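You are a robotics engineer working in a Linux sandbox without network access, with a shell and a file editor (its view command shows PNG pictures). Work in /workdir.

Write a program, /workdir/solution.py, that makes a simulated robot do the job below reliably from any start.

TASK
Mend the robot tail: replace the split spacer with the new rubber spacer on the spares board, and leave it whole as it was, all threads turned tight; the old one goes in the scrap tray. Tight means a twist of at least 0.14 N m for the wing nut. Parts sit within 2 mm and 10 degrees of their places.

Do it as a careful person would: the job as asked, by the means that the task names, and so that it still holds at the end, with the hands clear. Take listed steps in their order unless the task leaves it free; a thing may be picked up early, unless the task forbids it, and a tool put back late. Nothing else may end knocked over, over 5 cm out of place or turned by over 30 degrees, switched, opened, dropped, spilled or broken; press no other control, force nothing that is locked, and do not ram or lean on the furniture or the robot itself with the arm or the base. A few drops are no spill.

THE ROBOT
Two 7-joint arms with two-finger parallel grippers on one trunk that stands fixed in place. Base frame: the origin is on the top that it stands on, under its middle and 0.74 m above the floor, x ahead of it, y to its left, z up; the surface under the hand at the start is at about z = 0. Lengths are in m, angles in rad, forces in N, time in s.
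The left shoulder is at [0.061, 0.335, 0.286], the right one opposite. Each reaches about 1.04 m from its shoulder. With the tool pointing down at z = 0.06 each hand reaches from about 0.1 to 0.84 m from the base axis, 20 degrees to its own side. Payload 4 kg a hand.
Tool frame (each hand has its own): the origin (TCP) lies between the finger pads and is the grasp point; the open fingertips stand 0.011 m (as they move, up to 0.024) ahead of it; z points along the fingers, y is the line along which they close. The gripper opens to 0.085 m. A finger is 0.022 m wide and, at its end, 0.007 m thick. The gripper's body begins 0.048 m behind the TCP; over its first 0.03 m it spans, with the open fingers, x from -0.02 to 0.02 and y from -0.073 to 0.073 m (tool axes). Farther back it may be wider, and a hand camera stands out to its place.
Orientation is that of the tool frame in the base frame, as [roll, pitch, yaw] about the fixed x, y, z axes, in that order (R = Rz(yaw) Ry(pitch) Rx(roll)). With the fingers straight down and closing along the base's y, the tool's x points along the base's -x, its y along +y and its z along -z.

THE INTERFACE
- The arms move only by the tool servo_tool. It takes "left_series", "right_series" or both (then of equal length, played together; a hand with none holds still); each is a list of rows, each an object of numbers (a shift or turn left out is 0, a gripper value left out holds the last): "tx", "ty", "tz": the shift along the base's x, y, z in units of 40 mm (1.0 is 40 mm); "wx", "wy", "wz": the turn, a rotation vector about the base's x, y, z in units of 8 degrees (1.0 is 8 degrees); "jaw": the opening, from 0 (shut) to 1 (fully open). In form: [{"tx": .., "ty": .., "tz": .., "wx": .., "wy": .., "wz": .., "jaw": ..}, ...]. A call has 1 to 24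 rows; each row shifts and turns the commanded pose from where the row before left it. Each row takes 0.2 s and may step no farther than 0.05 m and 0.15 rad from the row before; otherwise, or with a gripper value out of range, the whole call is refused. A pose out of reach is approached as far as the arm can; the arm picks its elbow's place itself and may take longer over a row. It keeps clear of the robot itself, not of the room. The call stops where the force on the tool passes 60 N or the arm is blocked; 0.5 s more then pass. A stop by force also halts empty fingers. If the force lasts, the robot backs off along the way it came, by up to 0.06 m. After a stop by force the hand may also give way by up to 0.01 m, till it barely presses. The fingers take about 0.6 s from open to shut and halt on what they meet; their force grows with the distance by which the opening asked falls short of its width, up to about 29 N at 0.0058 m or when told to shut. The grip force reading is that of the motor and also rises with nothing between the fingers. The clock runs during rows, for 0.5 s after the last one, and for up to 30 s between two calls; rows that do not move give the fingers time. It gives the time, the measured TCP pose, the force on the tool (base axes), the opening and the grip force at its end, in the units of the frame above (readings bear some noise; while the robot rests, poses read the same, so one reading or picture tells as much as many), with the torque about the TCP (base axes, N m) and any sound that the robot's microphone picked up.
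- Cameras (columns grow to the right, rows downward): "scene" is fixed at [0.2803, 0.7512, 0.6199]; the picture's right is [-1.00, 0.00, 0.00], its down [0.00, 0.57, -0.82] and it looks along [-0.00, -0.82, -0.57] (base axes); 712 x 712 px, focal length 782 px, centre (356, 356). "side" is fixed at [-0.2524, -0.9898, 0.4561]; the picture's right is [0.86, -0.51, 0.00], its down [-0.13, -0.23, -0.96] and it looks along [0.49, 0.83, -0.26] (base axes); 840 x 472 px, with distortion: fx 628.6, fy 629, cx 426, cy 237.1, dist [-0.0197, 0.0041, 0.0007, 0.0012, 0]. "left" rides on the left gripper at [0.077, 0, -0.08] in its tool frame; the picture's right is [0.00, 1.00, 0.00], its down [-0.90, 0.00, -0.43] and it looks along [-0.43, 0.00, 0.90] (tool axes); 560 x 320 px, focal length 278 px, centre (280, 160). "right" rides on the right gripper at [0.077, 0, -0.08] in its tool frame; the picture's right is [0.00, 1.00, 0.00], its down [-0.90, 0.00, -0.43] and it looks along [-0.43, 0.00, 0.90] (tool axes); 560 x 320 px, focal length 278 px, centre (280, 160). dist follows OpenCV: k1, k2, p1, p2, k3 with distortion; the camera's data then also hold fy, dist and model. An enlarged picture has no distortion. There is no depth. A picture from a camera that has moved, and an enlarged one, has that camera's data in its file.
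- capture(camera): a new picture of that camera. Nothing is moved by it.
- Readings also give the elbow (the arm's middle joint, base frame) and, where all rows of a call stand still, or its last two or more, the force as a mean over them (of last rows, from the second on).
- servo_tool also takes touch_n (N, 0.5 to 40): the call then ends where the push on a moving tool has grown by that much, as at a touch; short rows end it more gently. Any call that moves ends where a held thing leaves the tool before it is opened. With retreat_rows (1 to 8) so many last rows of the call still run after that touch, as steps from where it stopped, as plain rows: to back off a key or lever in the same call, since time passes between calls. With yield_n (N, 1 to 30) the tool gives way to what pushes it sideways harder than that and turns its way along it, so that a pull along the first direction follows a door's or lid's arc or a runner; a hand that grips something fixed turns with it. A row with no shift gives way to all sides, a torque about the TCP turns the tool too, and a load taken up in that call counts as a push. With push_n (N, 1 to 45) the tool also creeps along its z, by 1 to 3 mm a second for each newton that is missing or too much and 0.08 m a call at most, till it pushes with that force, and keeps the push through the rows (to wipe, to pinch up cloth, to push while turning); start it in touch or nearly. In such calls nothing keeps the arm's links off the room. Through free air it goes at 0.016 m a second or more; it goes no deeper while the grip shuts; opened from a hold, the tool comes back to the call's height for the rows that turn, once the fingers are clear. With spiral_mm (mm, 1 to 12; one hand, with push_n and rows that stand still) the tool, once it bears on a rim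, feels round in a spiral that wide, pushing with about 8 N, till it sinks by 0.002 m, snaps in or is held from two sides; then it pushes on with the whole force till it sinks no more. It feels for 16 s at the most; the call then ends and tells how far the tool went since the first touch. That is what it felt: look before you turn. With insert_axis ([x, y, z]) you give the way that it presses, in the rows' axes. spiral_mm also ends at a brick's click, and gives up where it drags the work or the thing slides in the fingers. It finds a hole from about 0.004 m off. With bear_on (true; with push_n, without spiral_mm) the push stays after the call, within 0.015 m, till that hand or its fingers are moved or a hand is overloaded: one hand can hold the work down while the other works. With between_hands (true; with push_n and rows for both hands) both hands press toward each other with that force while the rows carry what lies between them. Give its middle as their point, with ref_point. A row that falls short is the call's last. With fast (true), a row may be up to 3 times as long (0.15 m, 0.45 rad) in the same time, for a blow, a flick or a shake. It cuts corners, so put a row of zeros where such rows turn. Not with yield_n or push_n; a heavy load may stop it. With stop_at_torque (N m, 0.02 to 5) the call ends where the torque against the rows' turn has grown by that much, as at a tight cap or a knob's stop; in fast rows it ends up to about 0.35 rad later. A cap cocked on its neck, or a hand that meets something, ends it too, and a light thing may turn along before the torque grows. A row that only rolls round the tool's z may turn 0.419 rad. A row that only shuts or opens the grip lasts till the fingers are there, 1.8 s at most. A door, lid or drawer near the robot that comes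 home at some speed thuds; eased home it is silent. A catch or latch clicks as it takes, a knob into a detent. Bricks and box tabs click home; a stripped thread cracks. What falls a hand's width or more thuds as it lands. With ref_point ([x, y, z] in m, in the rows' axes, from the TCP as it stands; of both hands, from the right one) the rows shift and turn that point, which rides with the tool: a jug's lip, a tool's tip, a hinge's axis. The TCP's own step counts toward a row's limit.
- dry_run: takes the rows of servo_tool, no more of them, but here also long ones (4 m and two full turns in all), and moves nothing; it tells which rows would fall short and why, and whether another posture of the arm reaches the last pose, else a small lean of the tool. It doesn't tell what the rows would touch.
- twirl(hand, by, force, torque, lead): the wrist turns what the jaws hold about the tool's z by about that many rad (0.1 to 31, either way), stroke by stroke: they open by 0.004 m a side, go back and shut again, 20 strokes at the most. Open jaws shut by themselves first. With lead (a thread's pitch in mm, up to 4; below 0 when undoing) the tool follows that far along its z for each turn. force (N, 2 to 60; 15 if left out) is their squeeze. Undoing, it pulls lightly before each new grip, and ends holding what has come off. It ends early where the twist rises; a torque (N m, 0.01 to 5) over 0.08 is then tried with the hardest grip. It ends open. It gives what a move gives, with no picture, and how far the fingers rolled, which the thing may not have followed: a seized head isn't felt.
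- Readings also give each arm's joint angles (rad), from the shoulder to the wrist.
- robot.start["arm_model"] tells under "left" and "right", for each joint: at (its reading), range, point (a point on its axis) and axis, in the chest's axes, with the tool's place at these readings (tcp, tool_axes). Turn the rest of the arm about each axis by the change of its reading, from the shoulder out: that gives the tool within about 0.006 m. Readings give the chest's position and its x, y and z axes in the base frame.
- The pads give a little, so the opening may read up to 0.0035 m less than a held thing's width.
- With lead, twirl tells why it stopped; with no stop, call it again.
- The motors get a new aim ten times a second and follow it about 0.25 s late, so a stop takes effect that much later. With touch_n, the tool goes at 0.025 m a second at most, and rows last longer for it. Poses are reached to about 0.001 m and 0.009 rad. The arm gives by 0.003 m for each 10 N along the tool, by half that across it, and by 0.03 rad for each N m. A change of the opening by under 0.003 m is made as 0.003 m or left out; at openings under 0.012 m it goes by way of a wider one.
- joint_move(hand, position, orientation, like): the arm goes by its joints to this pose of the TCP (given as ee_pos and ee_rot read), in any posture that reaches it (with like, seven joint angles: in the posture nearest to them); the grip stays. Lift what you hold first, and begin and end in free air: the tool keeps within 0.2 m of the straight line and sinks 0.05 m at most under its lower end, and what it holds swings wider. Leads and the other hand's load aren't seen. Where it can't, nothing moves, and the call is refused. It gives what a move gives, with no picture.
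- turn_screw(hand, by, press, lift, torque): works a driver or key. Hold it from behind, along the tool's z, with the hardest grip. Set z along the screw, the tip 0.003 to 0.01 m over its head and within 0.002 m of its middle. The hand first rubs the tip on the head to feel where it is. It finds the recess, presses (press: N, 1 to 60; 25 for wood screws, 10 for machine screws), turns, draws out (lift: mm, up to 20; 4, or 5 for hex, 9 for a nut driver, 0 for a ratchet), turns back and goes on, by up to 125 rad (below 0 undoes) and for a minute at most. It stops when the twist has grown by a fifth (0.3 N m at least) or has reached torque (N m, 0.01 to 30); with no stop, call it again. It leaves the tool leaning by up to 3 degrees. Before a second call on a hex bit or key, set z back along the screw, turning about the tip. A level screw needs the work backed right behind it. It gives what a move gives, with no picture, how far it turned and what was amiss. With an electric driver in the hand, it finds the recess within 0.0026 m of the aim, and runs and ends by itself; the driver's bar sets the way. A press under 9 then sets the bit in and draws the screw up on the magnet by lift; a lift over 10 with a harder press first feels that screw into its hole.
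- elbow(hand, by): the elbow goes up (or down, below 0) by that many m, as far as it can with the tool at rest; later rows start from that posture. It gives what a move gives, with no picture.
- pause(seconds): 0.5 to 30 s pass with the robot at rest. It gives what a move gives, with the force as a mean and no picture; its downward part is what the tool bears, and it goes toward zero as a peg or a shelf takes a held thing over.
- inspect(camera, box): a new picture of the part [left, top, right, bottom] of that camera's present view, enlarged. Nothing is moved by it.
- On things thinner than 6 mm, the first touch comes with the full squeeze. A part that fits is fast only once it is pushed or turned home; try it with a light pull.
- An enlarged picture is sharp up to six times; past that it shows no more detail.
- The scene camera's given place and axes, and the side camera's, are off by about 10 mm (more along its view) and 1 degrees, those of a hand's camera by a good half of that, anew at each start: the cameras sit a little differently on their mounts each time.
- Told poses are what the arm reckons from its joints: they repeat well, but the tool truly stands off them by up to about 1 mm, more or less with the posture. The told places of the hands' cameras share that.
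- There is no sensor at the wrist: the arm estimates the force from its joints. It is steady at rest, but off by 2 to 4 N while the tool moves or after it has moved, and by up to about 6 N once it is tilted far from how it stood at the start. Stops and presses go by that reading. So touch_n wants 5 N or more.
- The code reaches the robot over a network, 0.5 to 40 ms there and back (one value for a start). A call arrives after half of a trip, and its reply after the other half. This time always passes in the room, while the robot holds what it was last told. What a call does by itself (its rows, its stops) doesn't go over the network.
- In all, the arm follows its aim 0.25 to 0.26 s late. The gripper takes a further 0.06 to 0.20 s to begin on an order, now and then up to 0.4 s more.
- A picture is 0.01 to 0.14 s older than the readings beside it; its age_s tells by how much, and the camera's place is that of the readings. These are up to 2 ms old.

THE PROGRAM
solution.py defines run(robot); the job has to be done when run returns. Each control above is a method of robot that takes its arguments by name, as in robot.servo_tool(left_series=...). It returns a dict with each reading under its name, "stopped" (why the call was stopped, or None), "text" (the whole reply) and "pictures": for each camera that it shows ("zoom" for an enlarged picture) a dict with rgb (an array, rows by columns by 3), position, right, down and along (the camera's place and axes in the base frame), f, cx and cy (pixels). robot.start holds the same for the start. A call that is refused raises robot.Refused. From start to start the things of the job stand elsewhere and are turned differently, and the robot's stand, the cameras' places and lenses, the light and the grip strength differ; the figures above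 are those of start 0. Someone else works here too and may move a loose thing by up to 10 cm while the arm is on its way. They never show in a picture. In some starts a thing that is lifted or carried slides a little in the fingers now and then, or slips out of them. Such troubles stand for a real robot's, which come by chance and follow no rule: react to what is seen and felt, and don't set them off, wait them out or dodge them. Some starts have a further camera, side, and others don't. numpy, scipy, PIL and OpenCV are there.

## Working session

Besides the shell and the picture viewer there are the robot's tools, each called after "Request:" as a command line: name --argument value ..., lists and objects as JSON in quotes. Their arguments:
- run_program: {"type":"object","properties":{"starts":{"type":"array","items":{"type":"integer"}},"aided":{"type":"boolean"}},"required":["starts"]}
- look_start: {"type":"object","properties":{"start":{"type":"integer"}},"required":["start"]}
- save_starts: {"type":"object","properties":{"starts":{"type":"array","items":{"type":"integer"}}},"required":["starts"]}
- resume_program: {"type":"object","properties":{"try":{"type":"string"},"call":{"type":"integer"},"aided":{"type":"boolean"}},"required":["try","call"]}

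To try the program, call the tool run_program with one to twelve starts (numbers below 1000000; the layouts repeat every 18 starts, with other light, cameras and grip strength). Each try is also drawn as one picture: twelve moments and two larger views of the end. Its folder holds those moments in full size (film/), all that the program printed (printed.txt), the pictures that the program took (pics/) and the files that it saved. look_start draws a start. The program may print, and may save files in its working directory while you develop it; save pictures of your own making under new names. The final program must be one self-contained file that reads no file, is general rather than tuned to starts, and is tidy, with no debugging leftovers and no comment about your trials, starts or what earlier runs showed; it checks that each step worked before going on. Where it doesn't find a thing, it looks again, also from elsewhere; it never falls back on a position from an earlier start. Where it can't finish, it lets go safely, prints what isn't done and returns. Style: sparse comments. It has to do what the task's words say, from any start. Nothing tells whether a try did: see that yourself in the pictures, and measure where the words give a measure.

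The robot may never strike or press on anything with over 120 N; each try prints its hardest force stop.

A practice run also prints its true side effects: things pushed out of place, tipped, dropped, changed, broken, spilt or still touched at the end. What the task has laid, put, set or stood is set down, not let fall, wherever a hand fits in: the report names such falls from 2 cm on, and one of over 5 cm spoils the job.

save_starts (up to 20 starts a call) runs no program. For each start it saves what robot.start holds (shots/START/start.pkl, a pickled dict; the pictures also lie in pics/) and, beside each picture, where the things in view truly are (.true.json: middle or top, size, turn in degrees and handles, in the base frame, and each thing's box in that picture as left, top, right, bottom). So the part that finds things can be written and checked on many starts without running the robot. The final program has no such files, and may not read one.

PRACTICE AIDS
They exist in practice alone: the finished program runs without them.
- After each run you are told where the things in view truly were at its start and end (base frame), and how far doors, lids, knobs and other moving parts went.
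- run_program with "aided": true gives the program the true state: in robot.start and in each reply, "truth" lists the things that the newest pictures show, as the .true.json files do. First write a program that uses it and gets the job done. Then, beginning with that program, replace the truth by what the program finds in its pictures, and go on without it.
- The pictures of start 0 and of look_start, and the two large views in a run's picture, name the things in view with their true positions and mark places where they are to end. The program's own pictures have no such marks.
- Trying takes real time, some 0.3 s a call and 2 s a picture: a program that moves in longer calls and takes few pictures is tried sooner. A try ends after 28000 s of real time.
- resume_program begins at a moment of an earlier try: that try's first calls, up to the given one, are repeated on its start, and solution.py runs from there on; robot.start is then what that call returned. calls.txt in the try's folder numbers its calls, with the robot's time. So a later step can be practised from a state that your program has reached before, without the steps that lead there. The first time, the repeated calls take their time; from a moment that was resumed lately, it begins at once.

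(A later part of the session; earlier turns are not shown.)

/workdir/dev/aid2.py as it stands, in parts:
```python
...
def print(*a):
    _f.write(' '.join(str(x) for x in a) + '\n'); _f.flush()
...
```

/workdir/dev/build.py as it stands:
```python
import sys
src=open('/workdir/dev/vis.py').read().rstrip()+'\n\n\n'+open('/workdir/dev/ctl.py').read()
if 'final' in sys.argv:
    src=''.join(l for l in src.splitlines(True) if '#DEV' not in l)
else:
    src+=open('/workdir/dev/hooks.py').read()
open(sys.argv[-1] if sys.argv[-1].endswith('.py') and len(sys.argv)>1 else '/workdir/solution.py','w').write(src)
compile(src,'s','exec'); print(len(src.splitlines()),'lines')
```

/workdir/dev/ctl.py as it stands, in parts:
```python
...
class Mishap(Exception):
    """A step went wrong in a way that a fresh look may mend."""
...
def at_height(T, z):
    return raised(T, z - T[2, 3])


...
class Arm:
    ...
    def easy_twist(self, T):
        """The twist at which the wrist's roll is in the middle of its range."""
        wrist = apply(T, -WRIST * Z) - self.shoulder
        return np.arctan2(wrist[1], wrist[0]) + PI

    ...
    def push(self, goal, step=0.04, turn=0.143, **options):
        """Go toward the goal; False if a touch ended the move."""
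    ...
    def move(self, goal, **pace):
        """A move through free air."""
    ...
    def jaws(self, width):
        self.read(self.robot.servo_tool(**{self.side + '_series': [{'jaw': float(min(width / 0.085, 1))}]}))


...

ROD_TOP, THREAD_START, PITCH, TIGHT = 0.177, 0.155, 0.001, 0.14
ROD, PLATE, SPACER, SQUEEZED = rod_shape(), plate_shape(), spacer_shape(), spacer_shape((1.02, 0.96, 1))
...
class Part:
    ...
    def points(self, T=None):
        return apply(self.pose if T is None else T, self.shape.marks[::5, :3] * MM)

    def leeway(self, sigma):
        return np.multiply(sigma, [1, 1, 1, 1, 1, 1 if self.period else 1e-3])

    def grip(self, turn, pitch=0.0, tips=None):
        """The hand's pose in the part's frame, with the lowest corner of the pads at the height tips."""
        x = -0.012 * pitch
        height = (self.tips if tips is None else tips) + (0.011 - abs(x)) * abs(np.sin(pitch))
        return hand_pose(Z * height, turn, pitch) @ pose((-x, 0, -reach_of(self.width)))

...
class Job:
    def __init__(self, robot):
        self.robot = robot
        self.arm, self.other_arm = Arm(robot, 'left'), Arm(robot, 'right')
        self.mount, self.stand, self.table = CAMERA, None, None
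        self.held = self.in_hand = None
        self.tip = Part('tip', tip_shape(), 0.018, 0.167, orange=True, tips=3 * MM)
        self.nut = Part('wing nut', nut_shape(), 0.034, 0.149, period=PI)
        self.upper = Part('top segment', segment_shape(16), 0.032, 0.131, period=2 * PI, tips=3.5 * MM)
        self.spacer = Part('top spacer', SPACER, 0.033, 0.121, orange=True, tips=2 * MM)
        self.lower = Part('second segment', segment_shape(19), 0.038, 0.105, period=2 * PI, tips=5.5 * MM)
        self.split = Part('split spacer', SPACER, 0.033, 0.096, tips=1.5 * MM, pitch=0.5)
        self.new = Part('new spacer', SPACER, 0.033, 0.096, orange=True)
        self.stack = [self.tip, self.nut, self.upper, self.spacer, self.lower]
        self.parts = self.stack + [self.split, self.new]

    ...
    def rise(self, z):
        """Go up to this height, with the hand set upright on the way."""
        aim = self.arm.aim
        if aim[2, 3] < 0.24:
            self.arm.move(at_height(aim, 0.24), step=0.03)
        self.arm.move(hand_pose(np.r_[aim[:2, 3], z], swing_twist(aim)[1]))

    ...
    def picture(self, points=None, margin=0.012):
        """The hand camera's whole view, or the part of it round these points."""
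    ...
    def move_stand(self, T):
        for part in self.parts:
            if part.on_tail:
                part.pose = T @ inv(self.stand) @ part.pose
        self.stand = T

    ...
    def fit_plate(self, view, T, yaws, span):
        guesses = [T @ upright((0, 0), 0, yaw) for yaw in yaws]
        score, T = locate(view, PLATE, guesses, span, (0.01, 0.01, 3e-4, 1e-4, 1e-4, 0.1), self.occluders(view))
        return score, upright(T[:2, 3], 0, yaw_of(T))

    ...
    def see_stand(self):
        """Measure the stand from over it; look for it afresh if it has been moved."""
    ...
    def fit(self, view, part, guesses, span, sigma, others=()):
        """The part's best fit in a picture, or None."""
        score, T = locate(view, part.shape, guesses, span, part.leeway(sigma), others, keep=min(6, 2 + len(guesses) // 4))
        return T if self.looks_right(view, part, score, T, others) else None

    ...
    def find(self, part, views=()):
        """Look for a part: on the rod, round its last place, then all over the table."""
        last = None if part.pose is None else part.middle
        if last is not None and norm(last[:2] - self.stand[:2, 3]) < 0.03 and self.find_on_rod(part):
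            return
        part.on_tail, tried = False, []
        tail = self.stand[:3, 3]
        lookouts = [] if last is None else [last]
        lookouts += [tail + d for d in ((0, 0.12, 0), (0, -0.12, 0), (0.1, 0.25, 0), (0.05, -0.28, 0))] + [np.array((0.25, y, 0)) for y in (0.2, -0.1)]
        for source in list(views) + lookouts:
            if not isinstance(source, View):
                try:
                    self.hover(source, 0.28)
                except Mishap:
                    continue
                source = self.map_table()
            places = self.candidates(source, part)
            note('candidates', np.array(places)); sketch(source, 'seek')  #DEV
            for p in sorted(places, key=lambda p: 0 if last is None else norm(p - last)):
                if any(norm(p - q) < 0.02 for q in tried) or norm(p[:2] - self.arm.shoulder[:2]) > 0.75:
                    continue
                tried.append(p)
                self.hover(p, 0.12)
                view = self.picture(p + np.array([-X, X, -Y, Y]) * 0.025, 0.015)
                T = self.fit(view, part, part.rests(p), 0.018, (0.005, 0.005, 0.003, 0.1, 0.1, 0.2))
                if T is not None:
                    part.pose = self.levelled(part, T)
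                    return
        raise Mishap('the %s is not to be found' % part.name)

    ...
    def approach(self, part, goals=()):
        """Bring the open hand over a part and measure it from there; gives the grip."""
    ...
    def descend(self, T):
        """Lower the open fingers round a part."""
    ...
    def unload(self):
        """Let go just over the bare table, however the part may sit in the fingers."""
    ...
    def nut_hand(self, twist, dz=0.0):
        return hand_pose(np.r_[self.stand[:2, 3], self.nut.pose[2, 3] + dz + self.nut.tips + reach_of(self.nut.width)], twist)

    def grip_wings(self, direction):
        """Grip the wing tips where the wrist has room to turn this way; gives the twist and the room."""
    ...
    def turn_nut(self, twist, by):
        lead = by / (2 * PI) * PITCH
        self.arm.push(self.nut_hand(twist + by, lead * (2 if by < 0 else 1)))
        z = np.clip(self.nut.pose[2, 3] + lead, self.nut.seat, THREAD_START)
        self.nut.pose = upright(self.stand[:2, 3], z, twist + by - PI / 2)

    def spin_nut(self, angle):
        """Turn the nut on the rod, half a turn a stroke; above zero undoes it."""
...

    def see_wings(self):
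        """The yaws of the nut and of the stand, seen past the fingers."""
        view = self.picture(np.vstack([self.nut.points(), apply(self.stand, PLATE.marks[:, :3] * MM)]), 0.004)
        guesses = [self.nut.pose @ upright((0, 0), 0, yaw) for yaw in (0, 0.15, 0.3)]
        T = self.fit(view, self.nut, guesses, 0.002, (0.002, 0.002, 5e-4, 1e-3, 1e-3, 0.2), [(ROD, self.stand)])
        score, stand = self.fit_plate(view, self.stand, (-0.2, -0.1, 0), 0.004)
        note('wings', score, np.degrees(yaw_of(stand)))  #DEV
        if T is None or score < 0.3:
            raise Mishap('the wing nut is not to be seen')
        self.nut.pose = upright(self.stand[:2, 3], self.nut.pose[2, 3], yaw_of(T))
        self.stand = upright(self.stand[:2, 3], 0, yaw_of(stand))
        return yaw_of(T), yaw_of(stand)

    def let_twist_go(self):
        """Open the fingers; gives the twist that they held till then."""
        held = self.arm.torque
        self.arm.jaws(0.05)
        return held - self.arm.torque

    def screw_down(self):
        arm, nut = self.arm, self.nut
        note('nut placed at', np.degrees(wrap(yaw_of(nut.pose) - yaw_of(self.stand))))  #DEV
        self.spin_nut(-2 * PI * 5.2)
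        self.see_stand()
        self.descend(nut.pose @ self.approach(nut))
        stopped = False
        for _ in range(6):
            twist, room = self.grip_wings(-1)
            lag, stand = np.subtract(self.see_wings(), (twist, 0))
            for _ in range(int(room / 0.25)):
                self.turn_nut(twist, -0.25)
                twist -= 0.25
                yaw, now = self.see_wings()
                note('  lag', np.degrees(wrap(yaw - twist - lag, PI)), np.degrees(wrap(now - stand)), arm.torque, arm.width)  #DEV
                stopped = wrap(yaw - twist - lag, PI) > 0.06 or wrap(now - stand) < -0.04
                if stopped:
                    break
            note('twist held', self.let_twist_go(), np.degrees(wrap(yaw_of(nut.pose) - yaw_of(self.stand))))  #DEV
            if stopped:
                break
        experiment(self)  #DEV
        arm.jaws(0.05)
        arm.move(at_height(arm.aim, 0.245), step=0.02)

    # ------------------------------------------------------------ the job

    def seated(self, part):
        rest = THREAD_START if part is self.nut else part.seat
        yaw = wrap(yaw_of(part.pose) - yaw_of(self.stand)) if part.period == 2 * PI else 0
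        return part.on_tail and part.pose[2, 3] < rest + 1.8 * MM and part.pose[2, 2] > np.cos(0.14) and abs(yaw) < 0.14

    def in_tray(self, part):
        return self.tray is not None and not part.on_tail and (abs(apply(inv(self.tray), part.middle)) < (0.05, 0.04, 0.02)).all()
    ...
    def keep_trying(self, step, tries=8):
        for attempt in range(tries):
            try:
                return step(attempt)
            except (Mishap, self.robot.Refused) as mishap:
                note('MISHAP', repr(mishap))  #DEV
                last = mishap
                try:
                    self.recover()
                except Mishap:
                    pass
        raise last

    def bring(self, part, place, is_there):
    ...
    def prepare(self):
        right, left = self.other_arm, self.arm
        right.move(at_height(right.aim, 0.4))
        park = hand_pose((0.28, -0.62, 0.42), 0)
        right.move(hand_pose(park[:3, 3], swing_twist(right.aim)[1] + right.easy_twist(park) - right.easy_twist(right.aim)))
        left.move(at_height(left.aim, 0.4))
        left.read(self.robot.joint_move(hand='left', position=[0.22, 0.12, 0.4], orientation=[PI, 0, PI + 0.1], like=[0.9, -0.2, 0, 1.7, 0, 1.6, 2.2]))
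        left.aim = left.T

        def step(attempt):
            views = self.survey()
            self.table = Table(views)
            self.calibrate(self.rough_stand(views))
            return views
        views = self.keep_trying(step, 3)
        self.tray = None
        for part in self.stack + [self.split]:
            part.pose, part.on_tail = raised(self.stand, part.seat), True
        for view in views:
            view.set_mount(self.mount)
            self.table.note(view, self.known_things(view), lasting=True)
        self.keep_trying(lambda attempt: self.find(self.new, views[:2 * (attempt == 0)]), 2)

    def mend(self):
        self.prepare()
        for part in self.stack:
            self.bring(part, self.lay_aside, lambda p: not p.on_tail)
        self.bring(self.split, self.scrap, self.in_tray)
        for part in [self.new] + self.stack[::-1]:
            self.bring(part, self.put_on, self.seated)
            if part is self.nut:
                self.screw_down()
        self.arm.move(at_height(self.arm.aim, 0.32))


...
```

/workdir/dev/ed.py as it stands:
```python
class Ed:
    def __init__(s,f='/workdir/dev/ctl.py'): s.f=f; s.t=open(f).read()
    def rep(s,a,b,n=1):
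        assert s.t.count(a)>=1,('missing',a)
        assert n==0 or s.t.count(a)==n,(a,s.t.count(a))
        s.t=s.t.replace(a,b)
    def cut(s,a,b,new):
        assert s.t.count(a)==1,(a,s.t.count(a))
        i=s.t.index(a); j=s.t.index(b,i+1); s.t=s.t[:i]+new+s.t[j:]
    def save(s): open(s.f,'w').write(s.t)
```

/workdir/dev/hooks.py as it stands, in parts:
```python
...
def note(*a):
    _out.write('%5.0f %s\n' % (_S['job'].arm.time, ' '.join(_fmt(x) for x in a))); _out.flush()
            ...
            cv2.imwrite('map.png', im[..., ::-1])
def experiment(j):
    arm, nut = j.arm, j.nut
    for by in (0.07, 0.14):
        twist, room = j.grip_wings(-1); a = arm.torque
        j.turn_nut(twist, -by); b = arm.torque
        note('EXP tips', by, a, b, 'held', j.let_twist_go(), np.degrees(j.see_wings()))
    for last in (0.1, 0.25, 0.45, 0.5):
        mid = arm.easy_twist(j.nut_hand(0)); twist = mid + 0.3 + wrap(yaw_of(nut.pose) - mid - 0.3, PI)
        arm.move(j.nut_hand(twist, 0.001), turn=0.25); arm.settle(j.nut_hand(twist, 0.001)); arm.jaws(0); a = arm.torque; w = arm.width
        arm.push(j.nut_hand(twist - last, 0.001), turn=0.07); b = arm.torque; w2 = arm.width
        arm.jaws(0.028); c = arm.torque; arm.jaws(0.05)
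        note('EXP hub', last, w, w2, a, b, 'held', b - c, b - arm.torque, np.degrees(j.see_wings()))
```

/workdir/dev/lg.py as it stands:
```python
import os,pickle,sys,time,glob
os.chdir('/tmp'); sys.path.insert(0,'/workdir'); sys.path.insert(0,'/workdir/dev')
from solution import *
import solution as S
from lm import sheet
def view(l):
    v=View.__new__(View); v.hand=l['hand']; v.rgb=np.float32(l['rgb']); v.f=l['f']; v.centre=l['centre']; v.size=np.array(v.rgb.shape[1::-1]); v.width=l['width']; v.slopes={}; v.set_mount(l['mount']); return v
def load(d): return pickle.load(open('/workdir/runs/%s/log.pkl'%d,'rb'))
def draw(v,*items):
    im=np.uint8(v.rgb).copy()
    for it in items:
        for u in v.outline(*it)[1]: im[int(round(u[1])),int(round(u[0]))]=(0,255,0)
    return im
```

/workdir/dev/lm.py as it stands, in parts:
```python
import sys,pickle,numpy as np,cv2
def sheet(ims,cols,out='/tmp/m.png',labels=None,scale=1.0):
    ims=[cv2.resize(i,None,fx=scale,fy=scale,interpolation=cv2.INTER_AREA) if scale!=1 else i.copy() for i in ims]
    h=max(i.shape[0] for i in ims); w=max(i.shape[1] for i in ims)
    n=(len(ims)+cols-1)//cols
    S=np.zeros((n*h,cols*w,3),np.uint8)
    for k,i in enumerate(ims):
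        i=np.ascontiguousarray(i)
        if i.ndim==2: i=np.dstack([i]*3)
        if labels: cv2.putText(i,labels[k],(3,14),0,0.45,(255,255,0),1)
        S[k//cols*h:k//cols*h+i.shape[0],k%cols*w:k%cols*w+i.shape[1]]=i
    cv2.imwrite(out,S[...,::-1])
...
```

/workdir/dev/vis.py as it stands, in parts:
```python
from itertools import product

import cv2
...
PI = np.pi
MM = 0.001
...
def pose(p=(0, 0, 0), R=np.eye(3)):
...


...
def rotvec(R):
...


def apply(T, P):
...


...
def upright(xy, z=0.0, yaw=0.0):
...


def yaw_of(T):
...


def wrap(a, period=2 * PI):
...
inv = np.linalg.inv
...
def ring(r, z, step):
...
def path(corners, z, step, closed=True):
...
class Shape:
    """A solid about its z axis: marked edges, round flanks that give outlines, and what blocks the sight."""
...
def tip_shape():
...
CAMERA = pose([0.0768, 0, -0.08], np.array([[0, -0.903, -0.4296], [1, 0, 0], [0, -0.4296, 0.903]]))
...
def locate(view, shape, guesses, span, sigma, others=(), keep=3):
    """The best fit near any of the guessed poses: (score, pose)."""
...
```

```bash
cd /workdir; python3 - <<'E'
import sys; sys.path.insert(0,'dev')
from ed import Ed
e=Ed()
e.rep("ROD_TOP, THREAD_START, PITCH, TIGHT = 0.177, 0.155, 0.001, 0.14", "ROD_TOP, THREAD_START, PITCH, FREE_TURNS, HUB, TIGHT = 0.177, 0.155, 0.001, 7, 0.014, 0.14")
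e.cut("    def see_wings(self):", "    # ------------------------------------------------------------ the job", '''    def see_wings(self):
        """The yaws of the nut and of the stand, seen past the fingers; None if they aren't clear."""
        view = self.picture(np.vstack([self.nut.points(), apply(self.stand, PLATE.marks[:, :3] * MM)]), 0.004)
        guesses = [self.nut.pose @ upright((0, 0), 0, yaw) for yaw in (0, 0.15, 0.3)]
        T = self.fit(view, self.nut, guesses, 0.002, (0.002, 0.002, 5e-4, 1e-3, 1e-3, 0.2), [(ROD, self.stand)])
        score, stand = self.fit_plate(view, self.stand, (-0.2, -0.1, 0), 0.004)
        return None if T is None or score < 0.3 else np.array([yaw_of(T), yaw_of(stand)])

    def look_down_on_nut(self, turns):
        """The yaws of the nut, which may have made one of these turns, and of the stand, seen from above."""
        nut = self.nut
        self.arm.move(at_height(self.arm.aim, 0.245), step=0.02)
        self.see_stand()
        view = self.picture(nut.points(), 0.016)
        guesses = [nut.pose @ upright((0, 0), 0, yaw) for yaw in turns]
        T = self.fit(view, nut, guesses, 0.003, (0.003, 0.003, 0.001, 0.02, 0.02, 0.2), [(ROD, self.stand)])
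        if T is None or T[2, 3] > nut.seat + 3 * MM:
            raise Mishap('the wing nut has not run down the thread')
        nut.pose = upright(T[:2, 3], nut.seat, yaw_of(T))
        self.move_stand(upright(T[:2, 3], 0, yaw_of(self.stand)))
        return np.array([yaw_of(T), yaw_of(self.stand)])

    def snug_nut(self):
        """One stroke in small steps; True once the nut lags behind the fingers or takes the stand along."""
        self.descend(self.nut.pose @ self.approach(self.nut))
        twist, room = self.grip_wings(-1)
        first, stopped = self.see_wings(), False
        for turned in np.arange(0.2, room, 0.2):
            self.turn_nut(twist - turned + 0.2, -0.2)
            now = self.see_wings()
            stopped = first is None or now is None or wrap(now[0] - first[0] + turned, PI) > 0.075 or wrap(now[1] - first[1]) < -0.04
            note('  lag', None if first is None or now is None else np.degrees(wrap(now - first + (turned, 0), PI)), self.arm.torque)  #DEV
            if stopped:
                break
        self.arm.jaws(0.05)
        return stopped

    def tighten_nut(self):
        """Bear on the wings' faces in short strokes; True once the nut holds against more than the twist asked."""
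        arm, nut = self.arm, self.nut
        before = self.look_down_on_nut((0, 0.15, 0.3))
        for _ in range(4):
            middle = arm.easy_twist(self.nut_hand(0)) + 0.3
            twist = middle + wrap(yaw_of(nut.pose) - middle, PI)
            self.descend(self.nut_hand(twist, MM))
            arm.jaws(0)
            if abs(arm.width - HUB) > 1.5 * MM:
                raise Mishap('the fingers missed the hub of the wing nut')
            arm.push(self.nut_hand(twist - 0.47, MM), turn=0.07)
            held = arm.torque
            arm.jaws(0.05)
            held -= arm.torque
            after = self.look_down_on_nut(np.arange(5) * -0.12)
            nut_turn, stand_turn = wrap(before - after, PI)
            note('tighten', held, np.degrees(nut_turn), np.degrees(stand_turn))  #DEV
            if nut_turn - stand_turn > 0.3:
                return False
            if held > 1.7 * TIGHT or held > TIGHT and stand_turn > 0.04:
                return True
            before = after
        return False

    def screw_down(self, attempt):
        nut, turns = self.nut, FREE_TURNS
        if attempt:
            self.find(nut)
            if not self.seated(nut):
                self.bring(nut, self.put_on, self.seated)
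            turns = (nut.pose[2, 3] - nut.seat) / PITCH - 0.6
        if turns > 0.2:
            self.spin_nut(-2 * PI * turns)
        self.look_down_on_nut([0])
        for _ in range(8):
            if self.snug_nut() and self.tighten_nut():
                return
            self.arm.move(at_height(self.arm.aim, 0.245), step=0.02)
        raise Mishap('the wing nut does not come tight')

''')
i=e.t.index("    def mend(self):")
e.t=e.t[:i]+'''    def steps(self):
        steps = [('find the tail and the new spacer', self.prepare)]
        for part in self.stack:
            steps.append(('take off the ' + part.name, partial(self.bring, part, self.lay_aside, lambda p: not p.on_tail)))
        steps.append(('put the split spacer in the scrap tray', partial(self.bring, self.split, self.scrap, self.in_tray)))
        for part in [self.new] + self.stack[::-1]:
            steps.append(('fit the ' + part.name, partial(self.bring, part, self.put_on, self.seated)))
            if part is self.nut:
                steps.append(('tighten the wing nut', partial(self.keep_trying, self.screw_down, 4)))
        return steps

    def withdraw(self):
        """Set down what is still held and take the hand clear."""
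        def step(attempt):
            if self.held:
                self.unload()
            self.rise(0.32)
        self.keep_trying(step, 3)


def run(robot):
    job = Job(robot)
    steps = job.steps()
    try:
        while steps:
            steps[0][1]()
            steps.pop(0)
    except job.troubles as trouble:
        note('GIVE UP', repr(trouble))  #DEV
        print('Stopped: %s. Not done: %s.' % (trouble, '; '.join(name for name, _ in steps)))
    try:
        job.withdraw()
    except job.troubles as trouble:
        print('The hand is not clear: %s.' % trouble)
'''
e.rep("        self.mount, self.stand, self.table = CAMERA, None, None\n        self.held = self.in_hand = None\n",
      "        self.troubles = (Mishap, robot.Refused, ValueError, cv2.error)\n        self.mount = CAMERA\n        self.stand = self.table = self.tray = self.held = self.in_hand = None\n")
e.rep("        self.tray = None\n","")
e.rep("            except (Mishap, self.robot.Refused) as mishap:\n                note('MISHAP', repr(mishap))  #DEV","            except self.troubles as mishap:\n                note('MISHAP', repr(mishap), '' if isinstance(mishap, Mishap) else _tb.format_exc()[-600:])  #DEV")
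e.rep("                except Mishap:\n                    pass\n        raise last","                except self.troubles:\n                    continue\n        raise last")
e.save()
v=Ed('/workdir/dev/vis.py')
v.rep("from itertools import product\n",'''"""Mend the robot tail: strip it down to the split spacer, scrap that, and build it up again with the new one.

The left hand does all the work and finds everything with its own camera, by fitting the parts' outlines to the pictures.
"""
from functools import partial
from itertools import product
''')
v.save()
h=Ed('/workdir/dev/hooks.py')
h.t=h.t[:h.t.index('def experiment')]
h.save()
E
python3 dev/build.py; grep -a -B6 -A6 "missed the top spacer" runs/020_start10/out.txt | cut -c1-200; grep -a -h "gripped.*spacer" runs/020_*/out.txt | cut -c1-120
```

```text
1439 lines
  501 rod 0.7071 [-0.0001,-0.0]
  510 slid second segment 0.0014 [-1.0,0.4,0.6]
  513 fit second segment True 0.6432 0 [0.3577,-0.0449,0.1057] [-0.046,0.2232] -8.932 err [0.1,0.1,-0.3] yaw -9.0 tilt 0
  513 === bring top spacer put_on
  519 fit top spacer True 0.7279 0.9244 [0.2245,-0.0286,0.0003] [0.1052,-0.2239] 120.2 err [0.5,-0.6,0.3] yaw -15.0 tilt 0
  528 gripped top spacer 0.0284 0.2 [0.0002,-0.0006,0.0] [-0.1,-0.9,-0.4]
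  528 MISHAP Mishap('the fingers missed the top spacer')
  544 candidates [[0.1542,-0.0242,0.01]]
  547 fit top spacer True 0.7372 0.9093 [0.1545,-0.0239,0.0006] [0.2206,-0.317] 0.0006 err [-0.5,0.1,0.6] yaw -13.0 tilt 0
  552 fit top spacer True 0.6991 0.926 [0.1543,-0.0237,0.0004] [0.0708,-0.2142] 0.0007 err [-0.7,0.3,0.4] yaw -13.0 tilt 0
  560 gripped top spacer 0.0316 8.3 [-0.0001,0.0001,0.0003] [1.2,-0.3,-1.2]
  566    fits [0.5457,0.596,0.6664,0.6427]
  566 fit top spacer True 0.6664 0.9186 [0.3231,-0.0395,0.2148] [-0.1564,0.3867] 170.8 err [-0.9,-0.5,-0.2] yaw 52.0 tilt 0
  327 gripped top spacer 0.0329 18.1 [-0.0003,0.0002,-0.0001] [0.6,-0.8,1.7]
  401 gripped split spacer 0.0329 18.3 [0.0004,0.0005,-0.0012] [-0.3,-0.4,1.6]
  444 gripped new spacer 0.0313 11 [0.0004,0.0002,-0.0004] [-0.4,-0.2,2.4]
  514 gripped top spacer 0.0304 9.2 [-0.0001,0.0007,0.0003] [0.4,-0.8,1.8]
  339 gripped top spacer 0.032 11.8 [-0.0006,0.0002,0.0003] [0.9,2.1,-1.6]
  413 gripped split spacer 0.032 11.1 [0.0,0.0,-0.0001] [-0.2,1.0,-0.5]
  453 gripped new spacer 0.0312 6.9 [0.0003,-0.0005,0.0004] [0.2,1.2,0.8]
  528 gripped top spacer 0.0284 0.2 [0.0002,-0.0006,0.0] [-0.1,-0.9,-0.4]
  560 gripped top spacer 0.0316 8.3 [-0.0001,0.0001,0.0003] [1.2,-0.3,-1.2]
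  346 gripped top spacer 0.032 9.7 [-0.0006,0.0007,0.0003] [0.1,-2.0,1.1]
  417 gripped split spacer 0.032 9.3 [0.0003,0.0005,-0.0003] [0.5,-1.3,1.5]
  453 gripped split spacer 0.0312 7.3 [0.0002,0.0002,0.0001] [-0.3,0.3,0.1]
  491 gripped new spacer 0.0312 5.6 [0.0004,-0.0001,0.0002] [0.1,-2.5,1.7]
  569 gripped top spacer 0.0307 5.9 [-0.0004,0.0001,-0.0002] [0.2,-2.0,1.3]
  338 gripped top spacer 0.0328 10 [0.0001,-0.0004,0.0003] [-0.7,0.0,0.9]
  410 gripped split spacer 0.032 8.2 [-0.0004,0.0001,0.0003] [1.3,-1.0,0.3]
  451 gripped new spacer 0.0312 5.8 [0.0004,0.0006,0.0001] [-0.8,0.9,0.3]
  536 gripped top spacer 0.032 7.3 [0.0004,-0.0005,-0.0007] [0.5,-0.7,-0.1]
  331 gripped top spacer 0.0319 11.2 [-0.0,0.0004,-0.0012] [2.1,-0.5,-0.3]
  407 gripped split spacer 0.0329 12.9 [0.0001,0.0002,-0.0001] [0.3,1.7,-0.6]
  448 gripped new spacer 0.0312 9 [0.0001,0.0003,0.0] [2.2,0.2,0.8]
  524 gripped top spacer 0.0307 7.3 [0.0,0.0007,-0.0001] [0.9,-0.4,0.1]
  325 gripped top spacer 0.0319 9.7 [-0.0002,0.0,-0.0] [1.8,0.7,2.7]
  396 gripped split spacer 0.0319 9.4 [-0.0004,-0.0001,-0.0005] [0.4,0.8,0.5]
  434 gripped new spacer 0.0315 7.5 [0.0001,0.0,-0.0003] [-0.1,-0.5,1.0]
  504 gripped top spacer 0.0309 6.5 [-0.0003,-0.0002,0.0003] [0.2,0.5,0.6]
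  334 gripped top spacer 0.0328 21.8 [0.0003,0.0007,-0.0001] [1.7,0.0,0.2]
  407 gripped split spacer 0.032 17.5 [0.0006,-0.0003,-0.0005] [2.3,-0.4,-0.2]
  447 gripped new spacer 0.0311 12.1 [0.0,-0.0002,-0.0003] [0.1,-0.7,-0.1]
  537 gripped top spacer 0.0304 8.9 [-0.0002,-0.0001,-0.0004] [0.3,-0.8,0.9]
  330 gripped top spacer 0.0319 11.1 [0.0003,-0.0004,0.0001] [-0.1,1.0,-1.0]
  402 gripped split spacer 0.0328 11.9 [0.0001,-0.0001,0.0004] [0.3,1.9,0.1]
  437 gripped new spacer 0.0315 8.5 [-0.0002,0.0001,-0.0007] [-1.0,1.9,0.1]
  506 gripped top spacer 0.0309 7 [-0.0003,0.0001,0.0005] [-0.3,1.6,-1.5]
```

```bash
cd /workdir; grep -a -h -E "STOP" runs/01[5-9]_*/out.txt runs/020_*/out.txt | cut -c1-220; grep -a -B4 -A14 "STOP" runs/020_start11/out.txt | cut -c1-200; grep -a -A14 "bring tip put_on" runs/020_start5/out.txt | cut -c1-200;  grep -a -E "pressed" runs/020_start*/out.txt | cut -c1-200
```

```text
  381    STOP stopped in row 4 (left hand): the held thing left the tool; the commanded pose is now the measured one
  488    STOP stopped in row 6 (left hand): the held thing left the tool; the commanded pose is now the measured one
  519    STOP stopped in row 6 (left hand): the held thing left the tool; the commanded pose is now the measured one
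  424    STOP stopped in row 7 (left hand): the held thing left the tool; the commanded pose is now the measured one
  407 fit split spacer True 0.7198 0.0015 [0.2921,0.1167,0.0957] [0.0153,-0.2142] -93.24 err [1.1,-0.4,-0.3] yaw -93.0 tilt 0
  417 gripped split spacer 0.032 9.3 [0.0003,0.0005,-0.0003] [0.5,-1.3,1.5]
  422 drawn True [1.1,-2.2,-3.5]  0.0], [0.0, 1.0, 0.0], [0.0, 0.0, 1.0]]
  424    >> ['heard: thud']
  424    STOP stopped in row 7 (left hand): the held thing left the tool; the commanded pose is now the measured one
  426 MISHAP Mishap('stopped in row 7 (left hand): the held thing left the tool; the commanded pose is now the measured one')
  432 candidates [[0.2785,-0.1551,0.01],[0.3229,-0.0024,0.01],[0.3257,0.587,0.01],[0.2827,-0.0939,0.01],[-0.3017,-0.0474,0.01],[0.2482,-0.1378,0.01]]
  436 fit split spacer True 0.7732 0 [0.3264,-0.0018,0.0004] [-0.6377,-0.2131] -0.0012 err [0.4,-0.8,0.4] yaw -80.0 tilt 0
  443 fit split spacer True 0.7602 0 [0.3261,-0.0017,0.0004] [-0.4955,-0.108] -0.0017 err [0.1,-0.7,0.4] yaw -80.0 tilt 0
  453 gripped split spacer 0.0312 7.3 [0.0002,0.0002,0.0001] [-0.3,0.3,0.1]
  460 tray [0.3201,-0.1181] [0.112,0.0913] 54.86
  466    fits [0.5381,0.579,0.643,0.5987]
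  466 fit split spacer True 0.643 0 [0.3197,-0.1182,0.0544] [-0.102,-0.1934] 144.8 err [-0.3,-0.2,0.4] yaw 65.0 tilt 0
  466 hold split spacer [-0.0,0.0,-0.0] [0.0249,0.0961,-0.0]
  470 set down split spacer 0.0003 [-0.5,0.2,0.1]
  473 fit split spacer True 0.8247 0.0003 [0.32,-0.1181,0.0048] [0.1634,-0.043] 144.9 err [0.0,-1.1,0.8] yaw 65.0 tilt 0
  473 === bring new spacer put_on
  482 fit new spacer True 0.7853 0.8923 [0.3489,0.3147,0.0064] [9.5603,20.8591] 60.01 err [0.8,0.5,0.0] yaw 60.0 tilt 23
  491 gripped new spacer 0.0312 5.6 [0.0004,-0.0001,0.0002] [0.1,-2.5,1.7]
  961 === bring tip put_on
  967 fit tip True 0.7672 0.9556 [0.1442,0.0267,0.0006] [0.1594,-0.3782] 120.2 err [0.3,-0.4,0.6] yaw -120.0 tilt 0
  974 gripped tip 0.0176 44.6 [0.0002,0.0001,-0.0001] [0.3,-1.0,-0.9]
  980    fits [0.7105,0.8142]
  980 fit tip True 0.8142 0.8384 [0.2528,0.0116,0.2136] [0.1757,0.9688] 116.6 err [-1.2,0.9,-1.4] yaw -108.0 tilt 0
  980 hold tip [-0.0017,0.0004,0.0016] [0.3473,0.713,-0.0]
  980 stand 0.9179 [0.0004,-0.0002] -122.3
  980 rod 0.6295 [-0.0002,0.0004]
  986 pressed 0.0059 [-0.4,-1.9,2.0] ose now lies on the row's line, as far along as the tool got
  988 pressed 0.0039 [0.2,-1.0,4.2] ose now lies on the row's line, as far along as the tool got
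  992    fits [0.2451,0.7675]
  992 fit tip True 0.7675 0.7928 [0.2523,0.0137,0.2175] [9.7569,-17.4166] 117.4 err [-0.8,0.6,-0.6] yaw -103.0 tilt 21
  992 hold tip [-0.0027,0.0,-0.0027] [0.6807,-20.8967,0.1027]
  992 stand 0.918 [-0.0001,-0.0002] -122.2
  992 rod 0.6397 [-0.0003,0.0004]
runs/020_start1/out.txt:  980 pressed -0.0021 [-0.7,4.3,11.2] , 0.0001], [0.0, 1.0, 0.0], [-0.0001, 0.0, 1.0]] heard: snap
runs/020_start16/out.txt:  953 pressed -0.0001 [-1.0,2.5,11.6] , 0.0001], [0.0, 1.0, 0.0], [-0.0001, 0.0, 1.0]] heard: snap
runs/020_start5/out.txt:  986 pressed 0.0059 [-0.4,-1.9,2.0] ose now lies on the row's line, as far along as the tool got
runs/020_start5/out.txt:  988 pressed 0.0039 [0.2,-1.0,4.2] ose now lies on the row's line, as far along as the tool got
runs/020_start5/out.txt:  999 pressed -0.0015 [-0.9,3.8,10.1] , 0.0001], [0.0, 1.0, 0.0], [-0.0001, 0.0, 1.0]] heard: snap
```

```bash
cd /workdir; for s in 5 1 16 14; do echo == $s; grep -a " mount " runs/020_start$s/out.txt; grep -a -B2 " hold " runs/020_start$s/out.txt | grep -a -v '^--' | awk '/fits/{f=$3;next} /fit /{e=$0; sub(/.*err/,"err",e); sub(/yaw.*/,"",e); next} {print $0, f, e}' | cut -c1-170; done
```

```text
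== 5
   28 mount [-11.5151,-10.1162,2.0129,1.7089,-4.3948,0.9376,14.3904,6.4574,-2.5167,-0.0187,-0.2298] [0.2464,0.4717,0.4397,0.6122,0.2174,0.4979,0.2029,0.3899,0.167,0.3021]
   57 hold tip [-0.0008,0.0002,0.0] [0.2136,0.0485,-0.0] [0.8389,0.7776] err [-0.3,1.0,-0.2] 
  278 hold wing nut [-0.0006,0.0001,0.0] [0.1139,-0.004,0.247] [0.6828,0.6469] err [-0.1,0.7,-0.2] 
  311 hold top segment [-0.0004,0.0001,-0.0] [-0.0329,-0.0366,-0.0109] [0.8406,0.7982] err [1.1,0.9,-0.7] 
  346 hold top spacer [-0.0006,0.0001,-0.0001] [-0.0357,-0.2455,-0.0] [0.7436,0.7262,0.4632,0.5346] err [-0.3,0.1,-0.2] 
  382 hold second segment [0.0002,0.0,-0.0008] [-0.6997,-0.3938,-0.0024] [0.6859,0.6946] err [0.3,0.0,0.7] 
  423 hold split spacer [-0.0005,0.0001,0.0001] [0.0392,-0.0557,0.0] [0.8637,0.8295,0.5508,0.7075] err [-1.0,-0.3,0.2] 
  454 hold new spacer [-0.0013,0.0002,0.0013] [0.5259,0.4288,0.0] [0.5223,0.5866,0.6054,0.7463] err [-1.0,0.5,-0.9] 
  476 hold new spacer [-0.0009,-0.0003,-0.002] [-1.8709,-15.3112,-0.1545] [0.2864,0.6738,0.3049,0.4755] err [0.2,0.3,-0.1] 
  511 hold second segment [-0.0002,0.0,-0.0] [-0.0694,-0.0733,0.0151] [0.702,0.653] err [0.2,0.1,-0.5] 
  543 hold top spacer [-0.0004,0.0002,0.0006] [0.5628,0.8295,-0.0] [0.5847,0.629,0.6848,0.7058] err [-0.2,0.5,-0.4] 
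  577 hold top segment [-0.0,0.0,0.0] [-0.075,-0.0978,0.1671] [0.772,0.739] err [-0.1,0.1,-0.2] 
  608 hold wing nut [-0.0012,0.0001,-0.0] [0.1185,0.132,-0.7381] [0.6393,0.6371] err [1.0,0.4,-1.1] 
  980 hold tip [-0.0017,0.0004,0.0016] [0.3473,0.713,-0.0] [0.7105,0.8142] err [-1.2,0.9,-1.4] 
  992 hold tip [-0.0027,0.0,-0.0027] [0.6807,-20.8967,0.1027] [0.2451,0.7675] err [-0.8,0.6,-0.6] 
== 1
   25 mount [0.3977,-2.044,2.2792,-6.0885,7.4918,6.5828,-1.4813,-3.6279,-2.9821,0.1109,-0.3063] [0.519,0.2732,0.3703,0.4345,0.2607,0.2344,0.3229,0.3298,0.6143,0.3869]
   53 hold tip [-0.0009,0.0001,0.0014] [0.1732,1.0721,0.0] [0.7455,0.7681] err [-0.4,0.8,-1.7] 
  270 hold wing nut [-0.0002,0.0,0.0] [0.1561,-0.0361,-0.0271] [0.6406,0.6101] err [0.1,0.5,-0.1] 
  304 hold top segment [-0.0,0.0001,-0.0012] [-0.0172,2.0983,-0.1252] [0.5191,0.6956] err [-0.2,-0.3,-0.0] 
  339 hold top spacer [-0.0001,0.0,-0.0001] [0.0282,-0.0696,0.0] [0.7602,0.7141,0.4171,0.5678] err [0.5,-0.1,0.4] 
  375 hold second segment [-0.0005,0.0001,-0.0001] [-0.3249,0.1659,-0.1575] [0.6989,0.6744] err [-0.4,-0.6,0.6] 
  418 hold split spacer [-0.0002,0.0001,0.0] [-0.275,0.0343,-0.0] [0.7745,0.7312,0.4751,0.6577] err [0.8,-0.4,-0.3] 
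  451 hold new spacer [-0.0008,0.0001,0.0005] [-0.0091,0.5346,-0.0] [0.481,0.548,0.7089,0.6989] err [0.5,-0.3,-0.5] 
  488 hold second segment [-0.0003,0.0001,0.0] [0.021,-0.1152,-0.17] [0.6903,0.6453] err [0.3,-0.6,0.5] 
  520 hold top spacer [-0.0004,0.0001,0.0004] [0.2161,1.1309,-0.0] [0.6143,0.6135,0.6836,0.6986] err [0.0,-0.0,-0.3] 
  550 hold top segment [-0.0001,0.0001,0.0001] [-0.0694,-0.1786,-0.1571] [0.6253,0.5942] err [-0.3,-0.2,0.3] 
  584 hold wing nut [0.0005,0.0,0.0] [-0.0152,0.035,-0.2414] [0.6871,0.6466] err [-0.5,0.0,0.3] 
  973 hold tip [-0.0012,0.0,0.0017] [0.1044,1.2723,0.0] [0.7033,0.7592] err [-0.5,1.6,-0.9] 
== 16
   25 mount [-4.1999,4.7043,-1.3007,-1.2061,5.9263,0.1712,-4.2308,0.9649,1.4625,-0.1256,-0.0881] [0.3877,0.4511,0.3155,0.4612,0.401,0.4401,0.4759,0.33,0.4417,0.4039]
   56 hold tip [-0.001,0.0002,0.0015] [0.2837,0.8804,0.0] [0.7515,0.7848] err [-1.0,0.5,-0.4] 
  271 hold wing nut [0.0,0.0,0.0] [0.2848,0.0109,0.1654] [0.6824,0.6603] err [-0.2,-0.6,-0.2] 
  304 hold top segment [-0.0006,0.0002,-0.0] [-0.0788,-0.0203,0.343] [0.7546,0.7117] err [0.1,0.5,0.4] 
  337 hold top spacer [-0.0002,0.0,-0.0001] [-0.0201,-0.1216,0.0] [0.7704,0.7249,0.4332,0.5441] err [-0.3,-0.3,0.9] 
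  373 hold second segment [-0.0004,0.0001,-0.0] [-0.2519,0.0732,0.8661] [0.6638,0.6334] err [-0.2,-0.1,-0.0] 
  410 hold split spacer [0.0004,0.0001,-0.0011] [0.3297,-0.3224,-0.0674] [0.6272,0.7103,0.505,0.4432] err [-0.3,-0.2,1.5] 
  441 hold new spacer [0.0003,0.0,0.0] [0.0559,0.6394,-0.0] [0.5562,0.6353,0.6949,0.6805] err [-0.0,-0.9,1.2] 
  476 hold second segment [0.0003,0.0001,0.0] [-0.025,-0.0939,1.3454] [0.627,0.5788] err [-0.6,-0.0,0.2] 
  510 hold top spacer [-0.0008,0.0,0.0] [0.0479,-0.1053,0.0] [0.6494,0.6197,0.5733,0.6147] err [-0.8,0.1,0.3] 
  542 hold top segment [-0.0001,0.0002,0.0] [-0.0303,-0.0184,0.4795] [0.6885,0.6388] err [-0.8,-0.2,0.8] 
  574 hold wing nut [-0.0005,0.0001,0.0016] [1.3163,0.2491,0.0396] [0.6588,0.6937] err [-0.2,-0.5,0.3] 
  946 hold tip [-0.0003,0.0,0.0001] [0.0313,-0.2023,-0.0] [0.7657,0.7503] err [0.2,0.3,0.4] 
== 14
   28 mount [1.3317,-3.0164,1.1794,-1.3317,0.3543,6.0654,1.7187,-1.6107,-4.4987,0.2001,0.0431] [0.8648,0.4813,0.4011,0.3527,0.313,0.3394,0.386,0.3742,0.3326,0.2203]
   59 hold tip [-0.0005,0.0,0.0] [-0.0159,-0.0111,-0.0] [0.8488,0.8147] err [-0.3,1.0,0.3] 
  272 hold wing nut [0.0003,-0.0,0.0] [0.0771,0.0035,0.1425] [0.6882,0.6444] err [0.9,0.1,0.1] 
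  308 hold top segment [-0.0008,-0.0001,-0.0] [0.0367,-0.1689,-0.0225] [0.8267,0.7843] err [-0.3,0.0,-0.2] 
  343 hold top spacer [-0.0004,-0.0,-0.0001] [-0.0884,-0.278,-0.0] [0.7613,0.7354,0.455,0.5463] err [0.6,0.8,0.5] 
  382 hold second segment [-0.0005,0.0001,-0.0007] [0.2404,-0.1679,-1.0405] [0.7044,0.7049] err [-0.3,0.7,-0.1] 
  423 hold split spacer [-0.0002,-0.0,-0.0001] [-0.0604,-0.2529,-0.0] [0.8061,0.7807,0.4905,0.6882] err [0.5,0.3,-0.0] 
  455 hold new spacer [-0.0002,0.0001,0.0002] [0.6218,0.3657,0.0] [0.4937,0.5513,0.7153,0.7018] err [0.6,0.9,0.9] 
  495 hold second segment [-0.0006,0.0,0.0] [-0.0362,-0.0403,-0.0858] [0.7495,0.7065] err [1.2,0.1,0.6] 
  530 hold top spacer [-0.0001,-0.0,0.0] [0.0479,0.5746,0.0] [0.6537,0.6471,0.6844,0.6782] err [0.9,0.6,0.4] 
  560 hold top segment [-0.0003,-0.0001,0.0] [-0.0228,-0.0394,0.1761] [0.8417,0.7928] err [0.4,0.5,0.4] 
  595 hold wing nut [-0.001,0.0,0.0012] [-0.8832,-0.6378,-1.3143] [0.6872,0.7036] err [0.2,1.3,-0.8] 
  605 hold wing nut [0.0,-0.0,-0.0] [-0.001,0.0039,0.0296] [0.7467,0.6981] err [0.1,1.3,-0.6] 
```

```bash
cd /workdir; cat > dev/t10.py <<'E'
from lg import *
ims=[]
for s in (5,1,16):
    L=[l for l in load('020_start%d'%s) if l['tag']=='tip']
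    for l in (L[0],L[1],L[2],L[-3] if s==5 else L[-2]):
        v=view(l); ims.append(cv2.resize(draw(v,(tip_shape(),l['items'][0]))[:, 80:480],None,fx=1,fy=1)); print(s,l['t'],v.rgb.shape)
sh=np.vstack([np.hstack(ims[i:i+4]) for i in range(0,12,4)])
cv2.imwrite('/tmp/m.png',sh[...,::-1])
E
python3 dev/t10.py
```

```text
5 39.5 (320, 560, 3)
5 57.2 (320, 560, 3)
5 64.0 (320, 560, 3)
5 979.8 (320, 560, 3)
1 35.0 (320, 560, 3)
1 52.8 (320, 560, 3)
1 59.5 (320, 560, 3)
1 973.0 (320, 560, 3)
16 36.0 (320, 560, 3)
16 55.5 (320, 560, 3)
16 62.6 (320, 560, 3)
16 945.5 (320, 560, 3)
```

View /tmp/m.png

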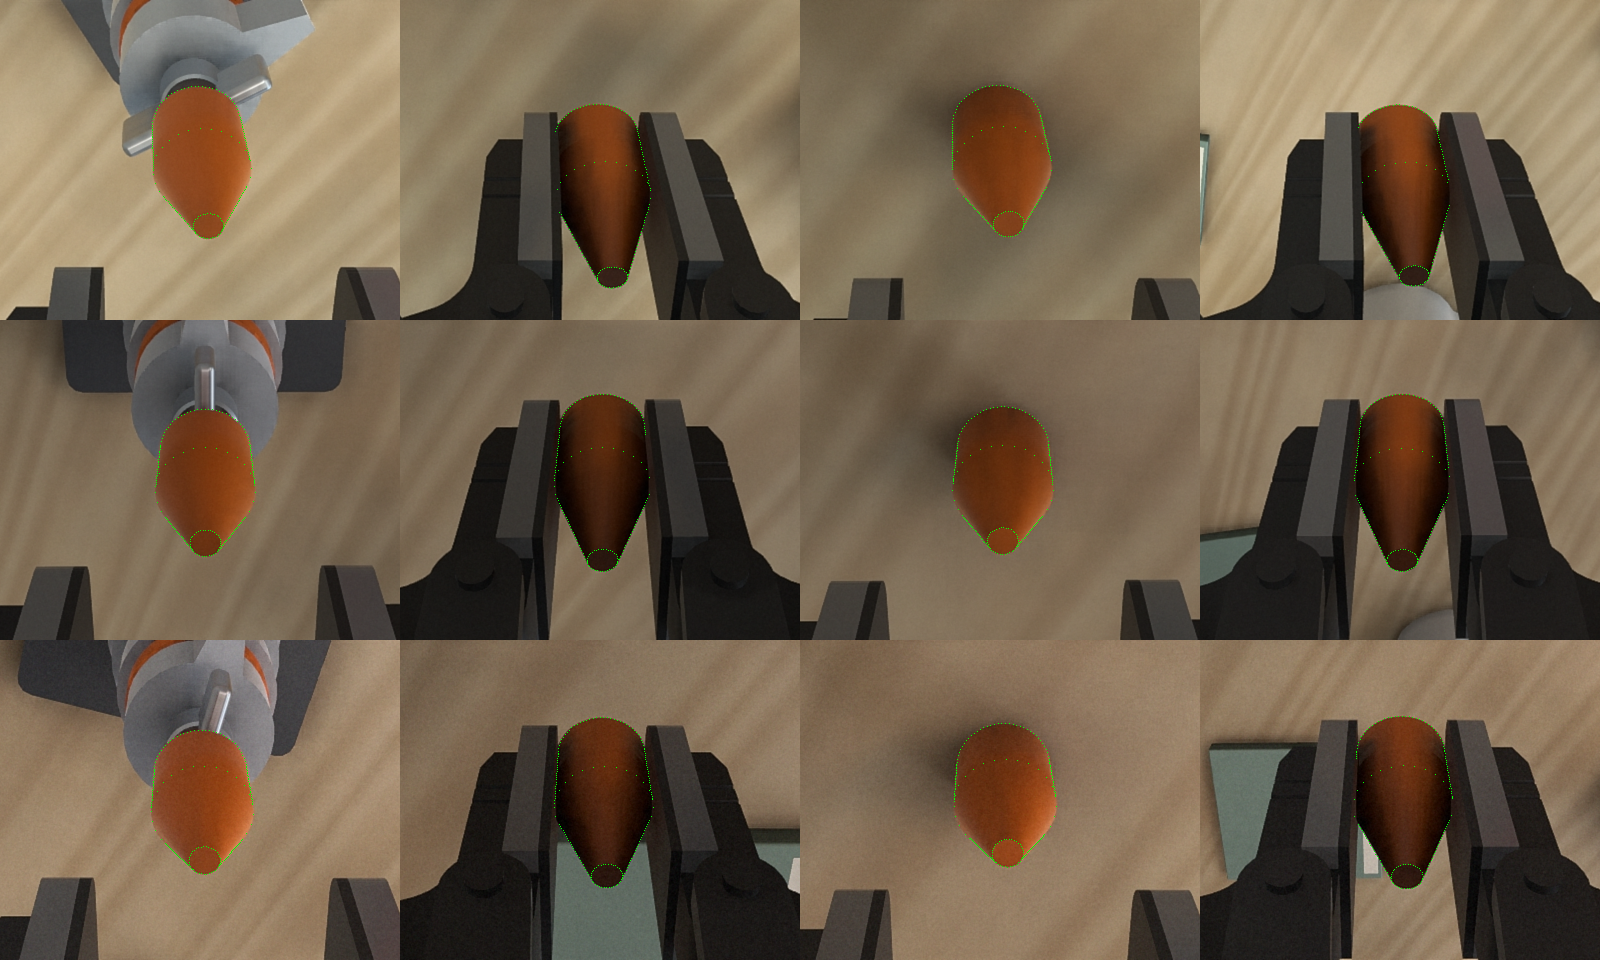

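```bash
cd /workdir; cat > dev/t11.py <<'E'
from lg import *
def tipm(st):
    profile = [(8.9, 0), (9, 17), (2.5, 34)]
    return Shape([ring(8.9, 0, 0.7), ring(9, 17, 2), ring(2.5, 34, 0.4)], [profile[:2], profile[1:]], turned(profile), 0.7, st)
P=Part('tip',tip_shape(),0.018,0.167,tips=3*MM)
H=[]
for d in sorted(glob.glob('/workdir/runs/020_*')):
    for l in load(d.split('/')[-1]):
        if l['tag']=='tip' and l['width']<0.02:
            ih=inv(l['hand'])@l['items'][0]
            if ih[2,2]<-0.99: H.append((d[-7:],l))
print(len(H))
for st in [(1,1,1),(1,.99,1),(1,.98,1),(1,.97,1),(1.01,.98,1),(1,.96,1)]:
    sh=tipm(st); out=[]
    for d,l in H:
        v=view(l); was=v.hand@inv(P.grip(0))
        s0,T0=locate(v,sh,[was],0.003,P.leeway((0.004,0.004,1e-4,0.005,0.005,0.15)))
        s1,T1=locate(v,sh,[was],0.003,P.leeway((0.004,0.004,0.003,0.1,0.1,0.2)))
        a,b=inv(was)@T0,inv(was)@T1
        out.append([s0,s1,a[0,3]*1e3,b[0,3]*1e3,b[2,3]*1e3,np.degrees(rotvec(b[:3,:3])[1])])
    out=np.array(out); print(st,out.mean(0).round(2),out.std(0).round(2))
E
python3 dev/t11.py
```

```text
11
(1, 1, 1) [ 0.72  0.79  0.31  1.04 -1.2   0.7 ] [0.07 0.03 0.35 0.55 0.56 0.28]
(1, 0.99, 1) [ 0.75  0.78  0.29  0.75 -0.73  0.34] [0.05 0.03 0.36 0.57 0.52 0.26]
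(1, 0.98, 1) [ 0.75  0.77  0.25  0.35 -0.09 -0.17] [0.04 0.03 0.37 0.57 0.48 0.24]
(1, 0.97, 1) [ 0.72  0.76  0.22 -0.05  0.56 -0.68] [0.05 0.04 0.37 0.59 0.49 0.27]
(1.01, 0.98, 1) [ 0.74  0.77  0.31  0.51 -0.22 -0.19] [0.04 0.04 0.37 0.58 0.49 0.25]
(1, 0.96, 1) [ 0.65  0.73  0.2  -0.46  1.22 -1.19] [0.05 0.04 0.36 0.63 0.53 0.33]
```

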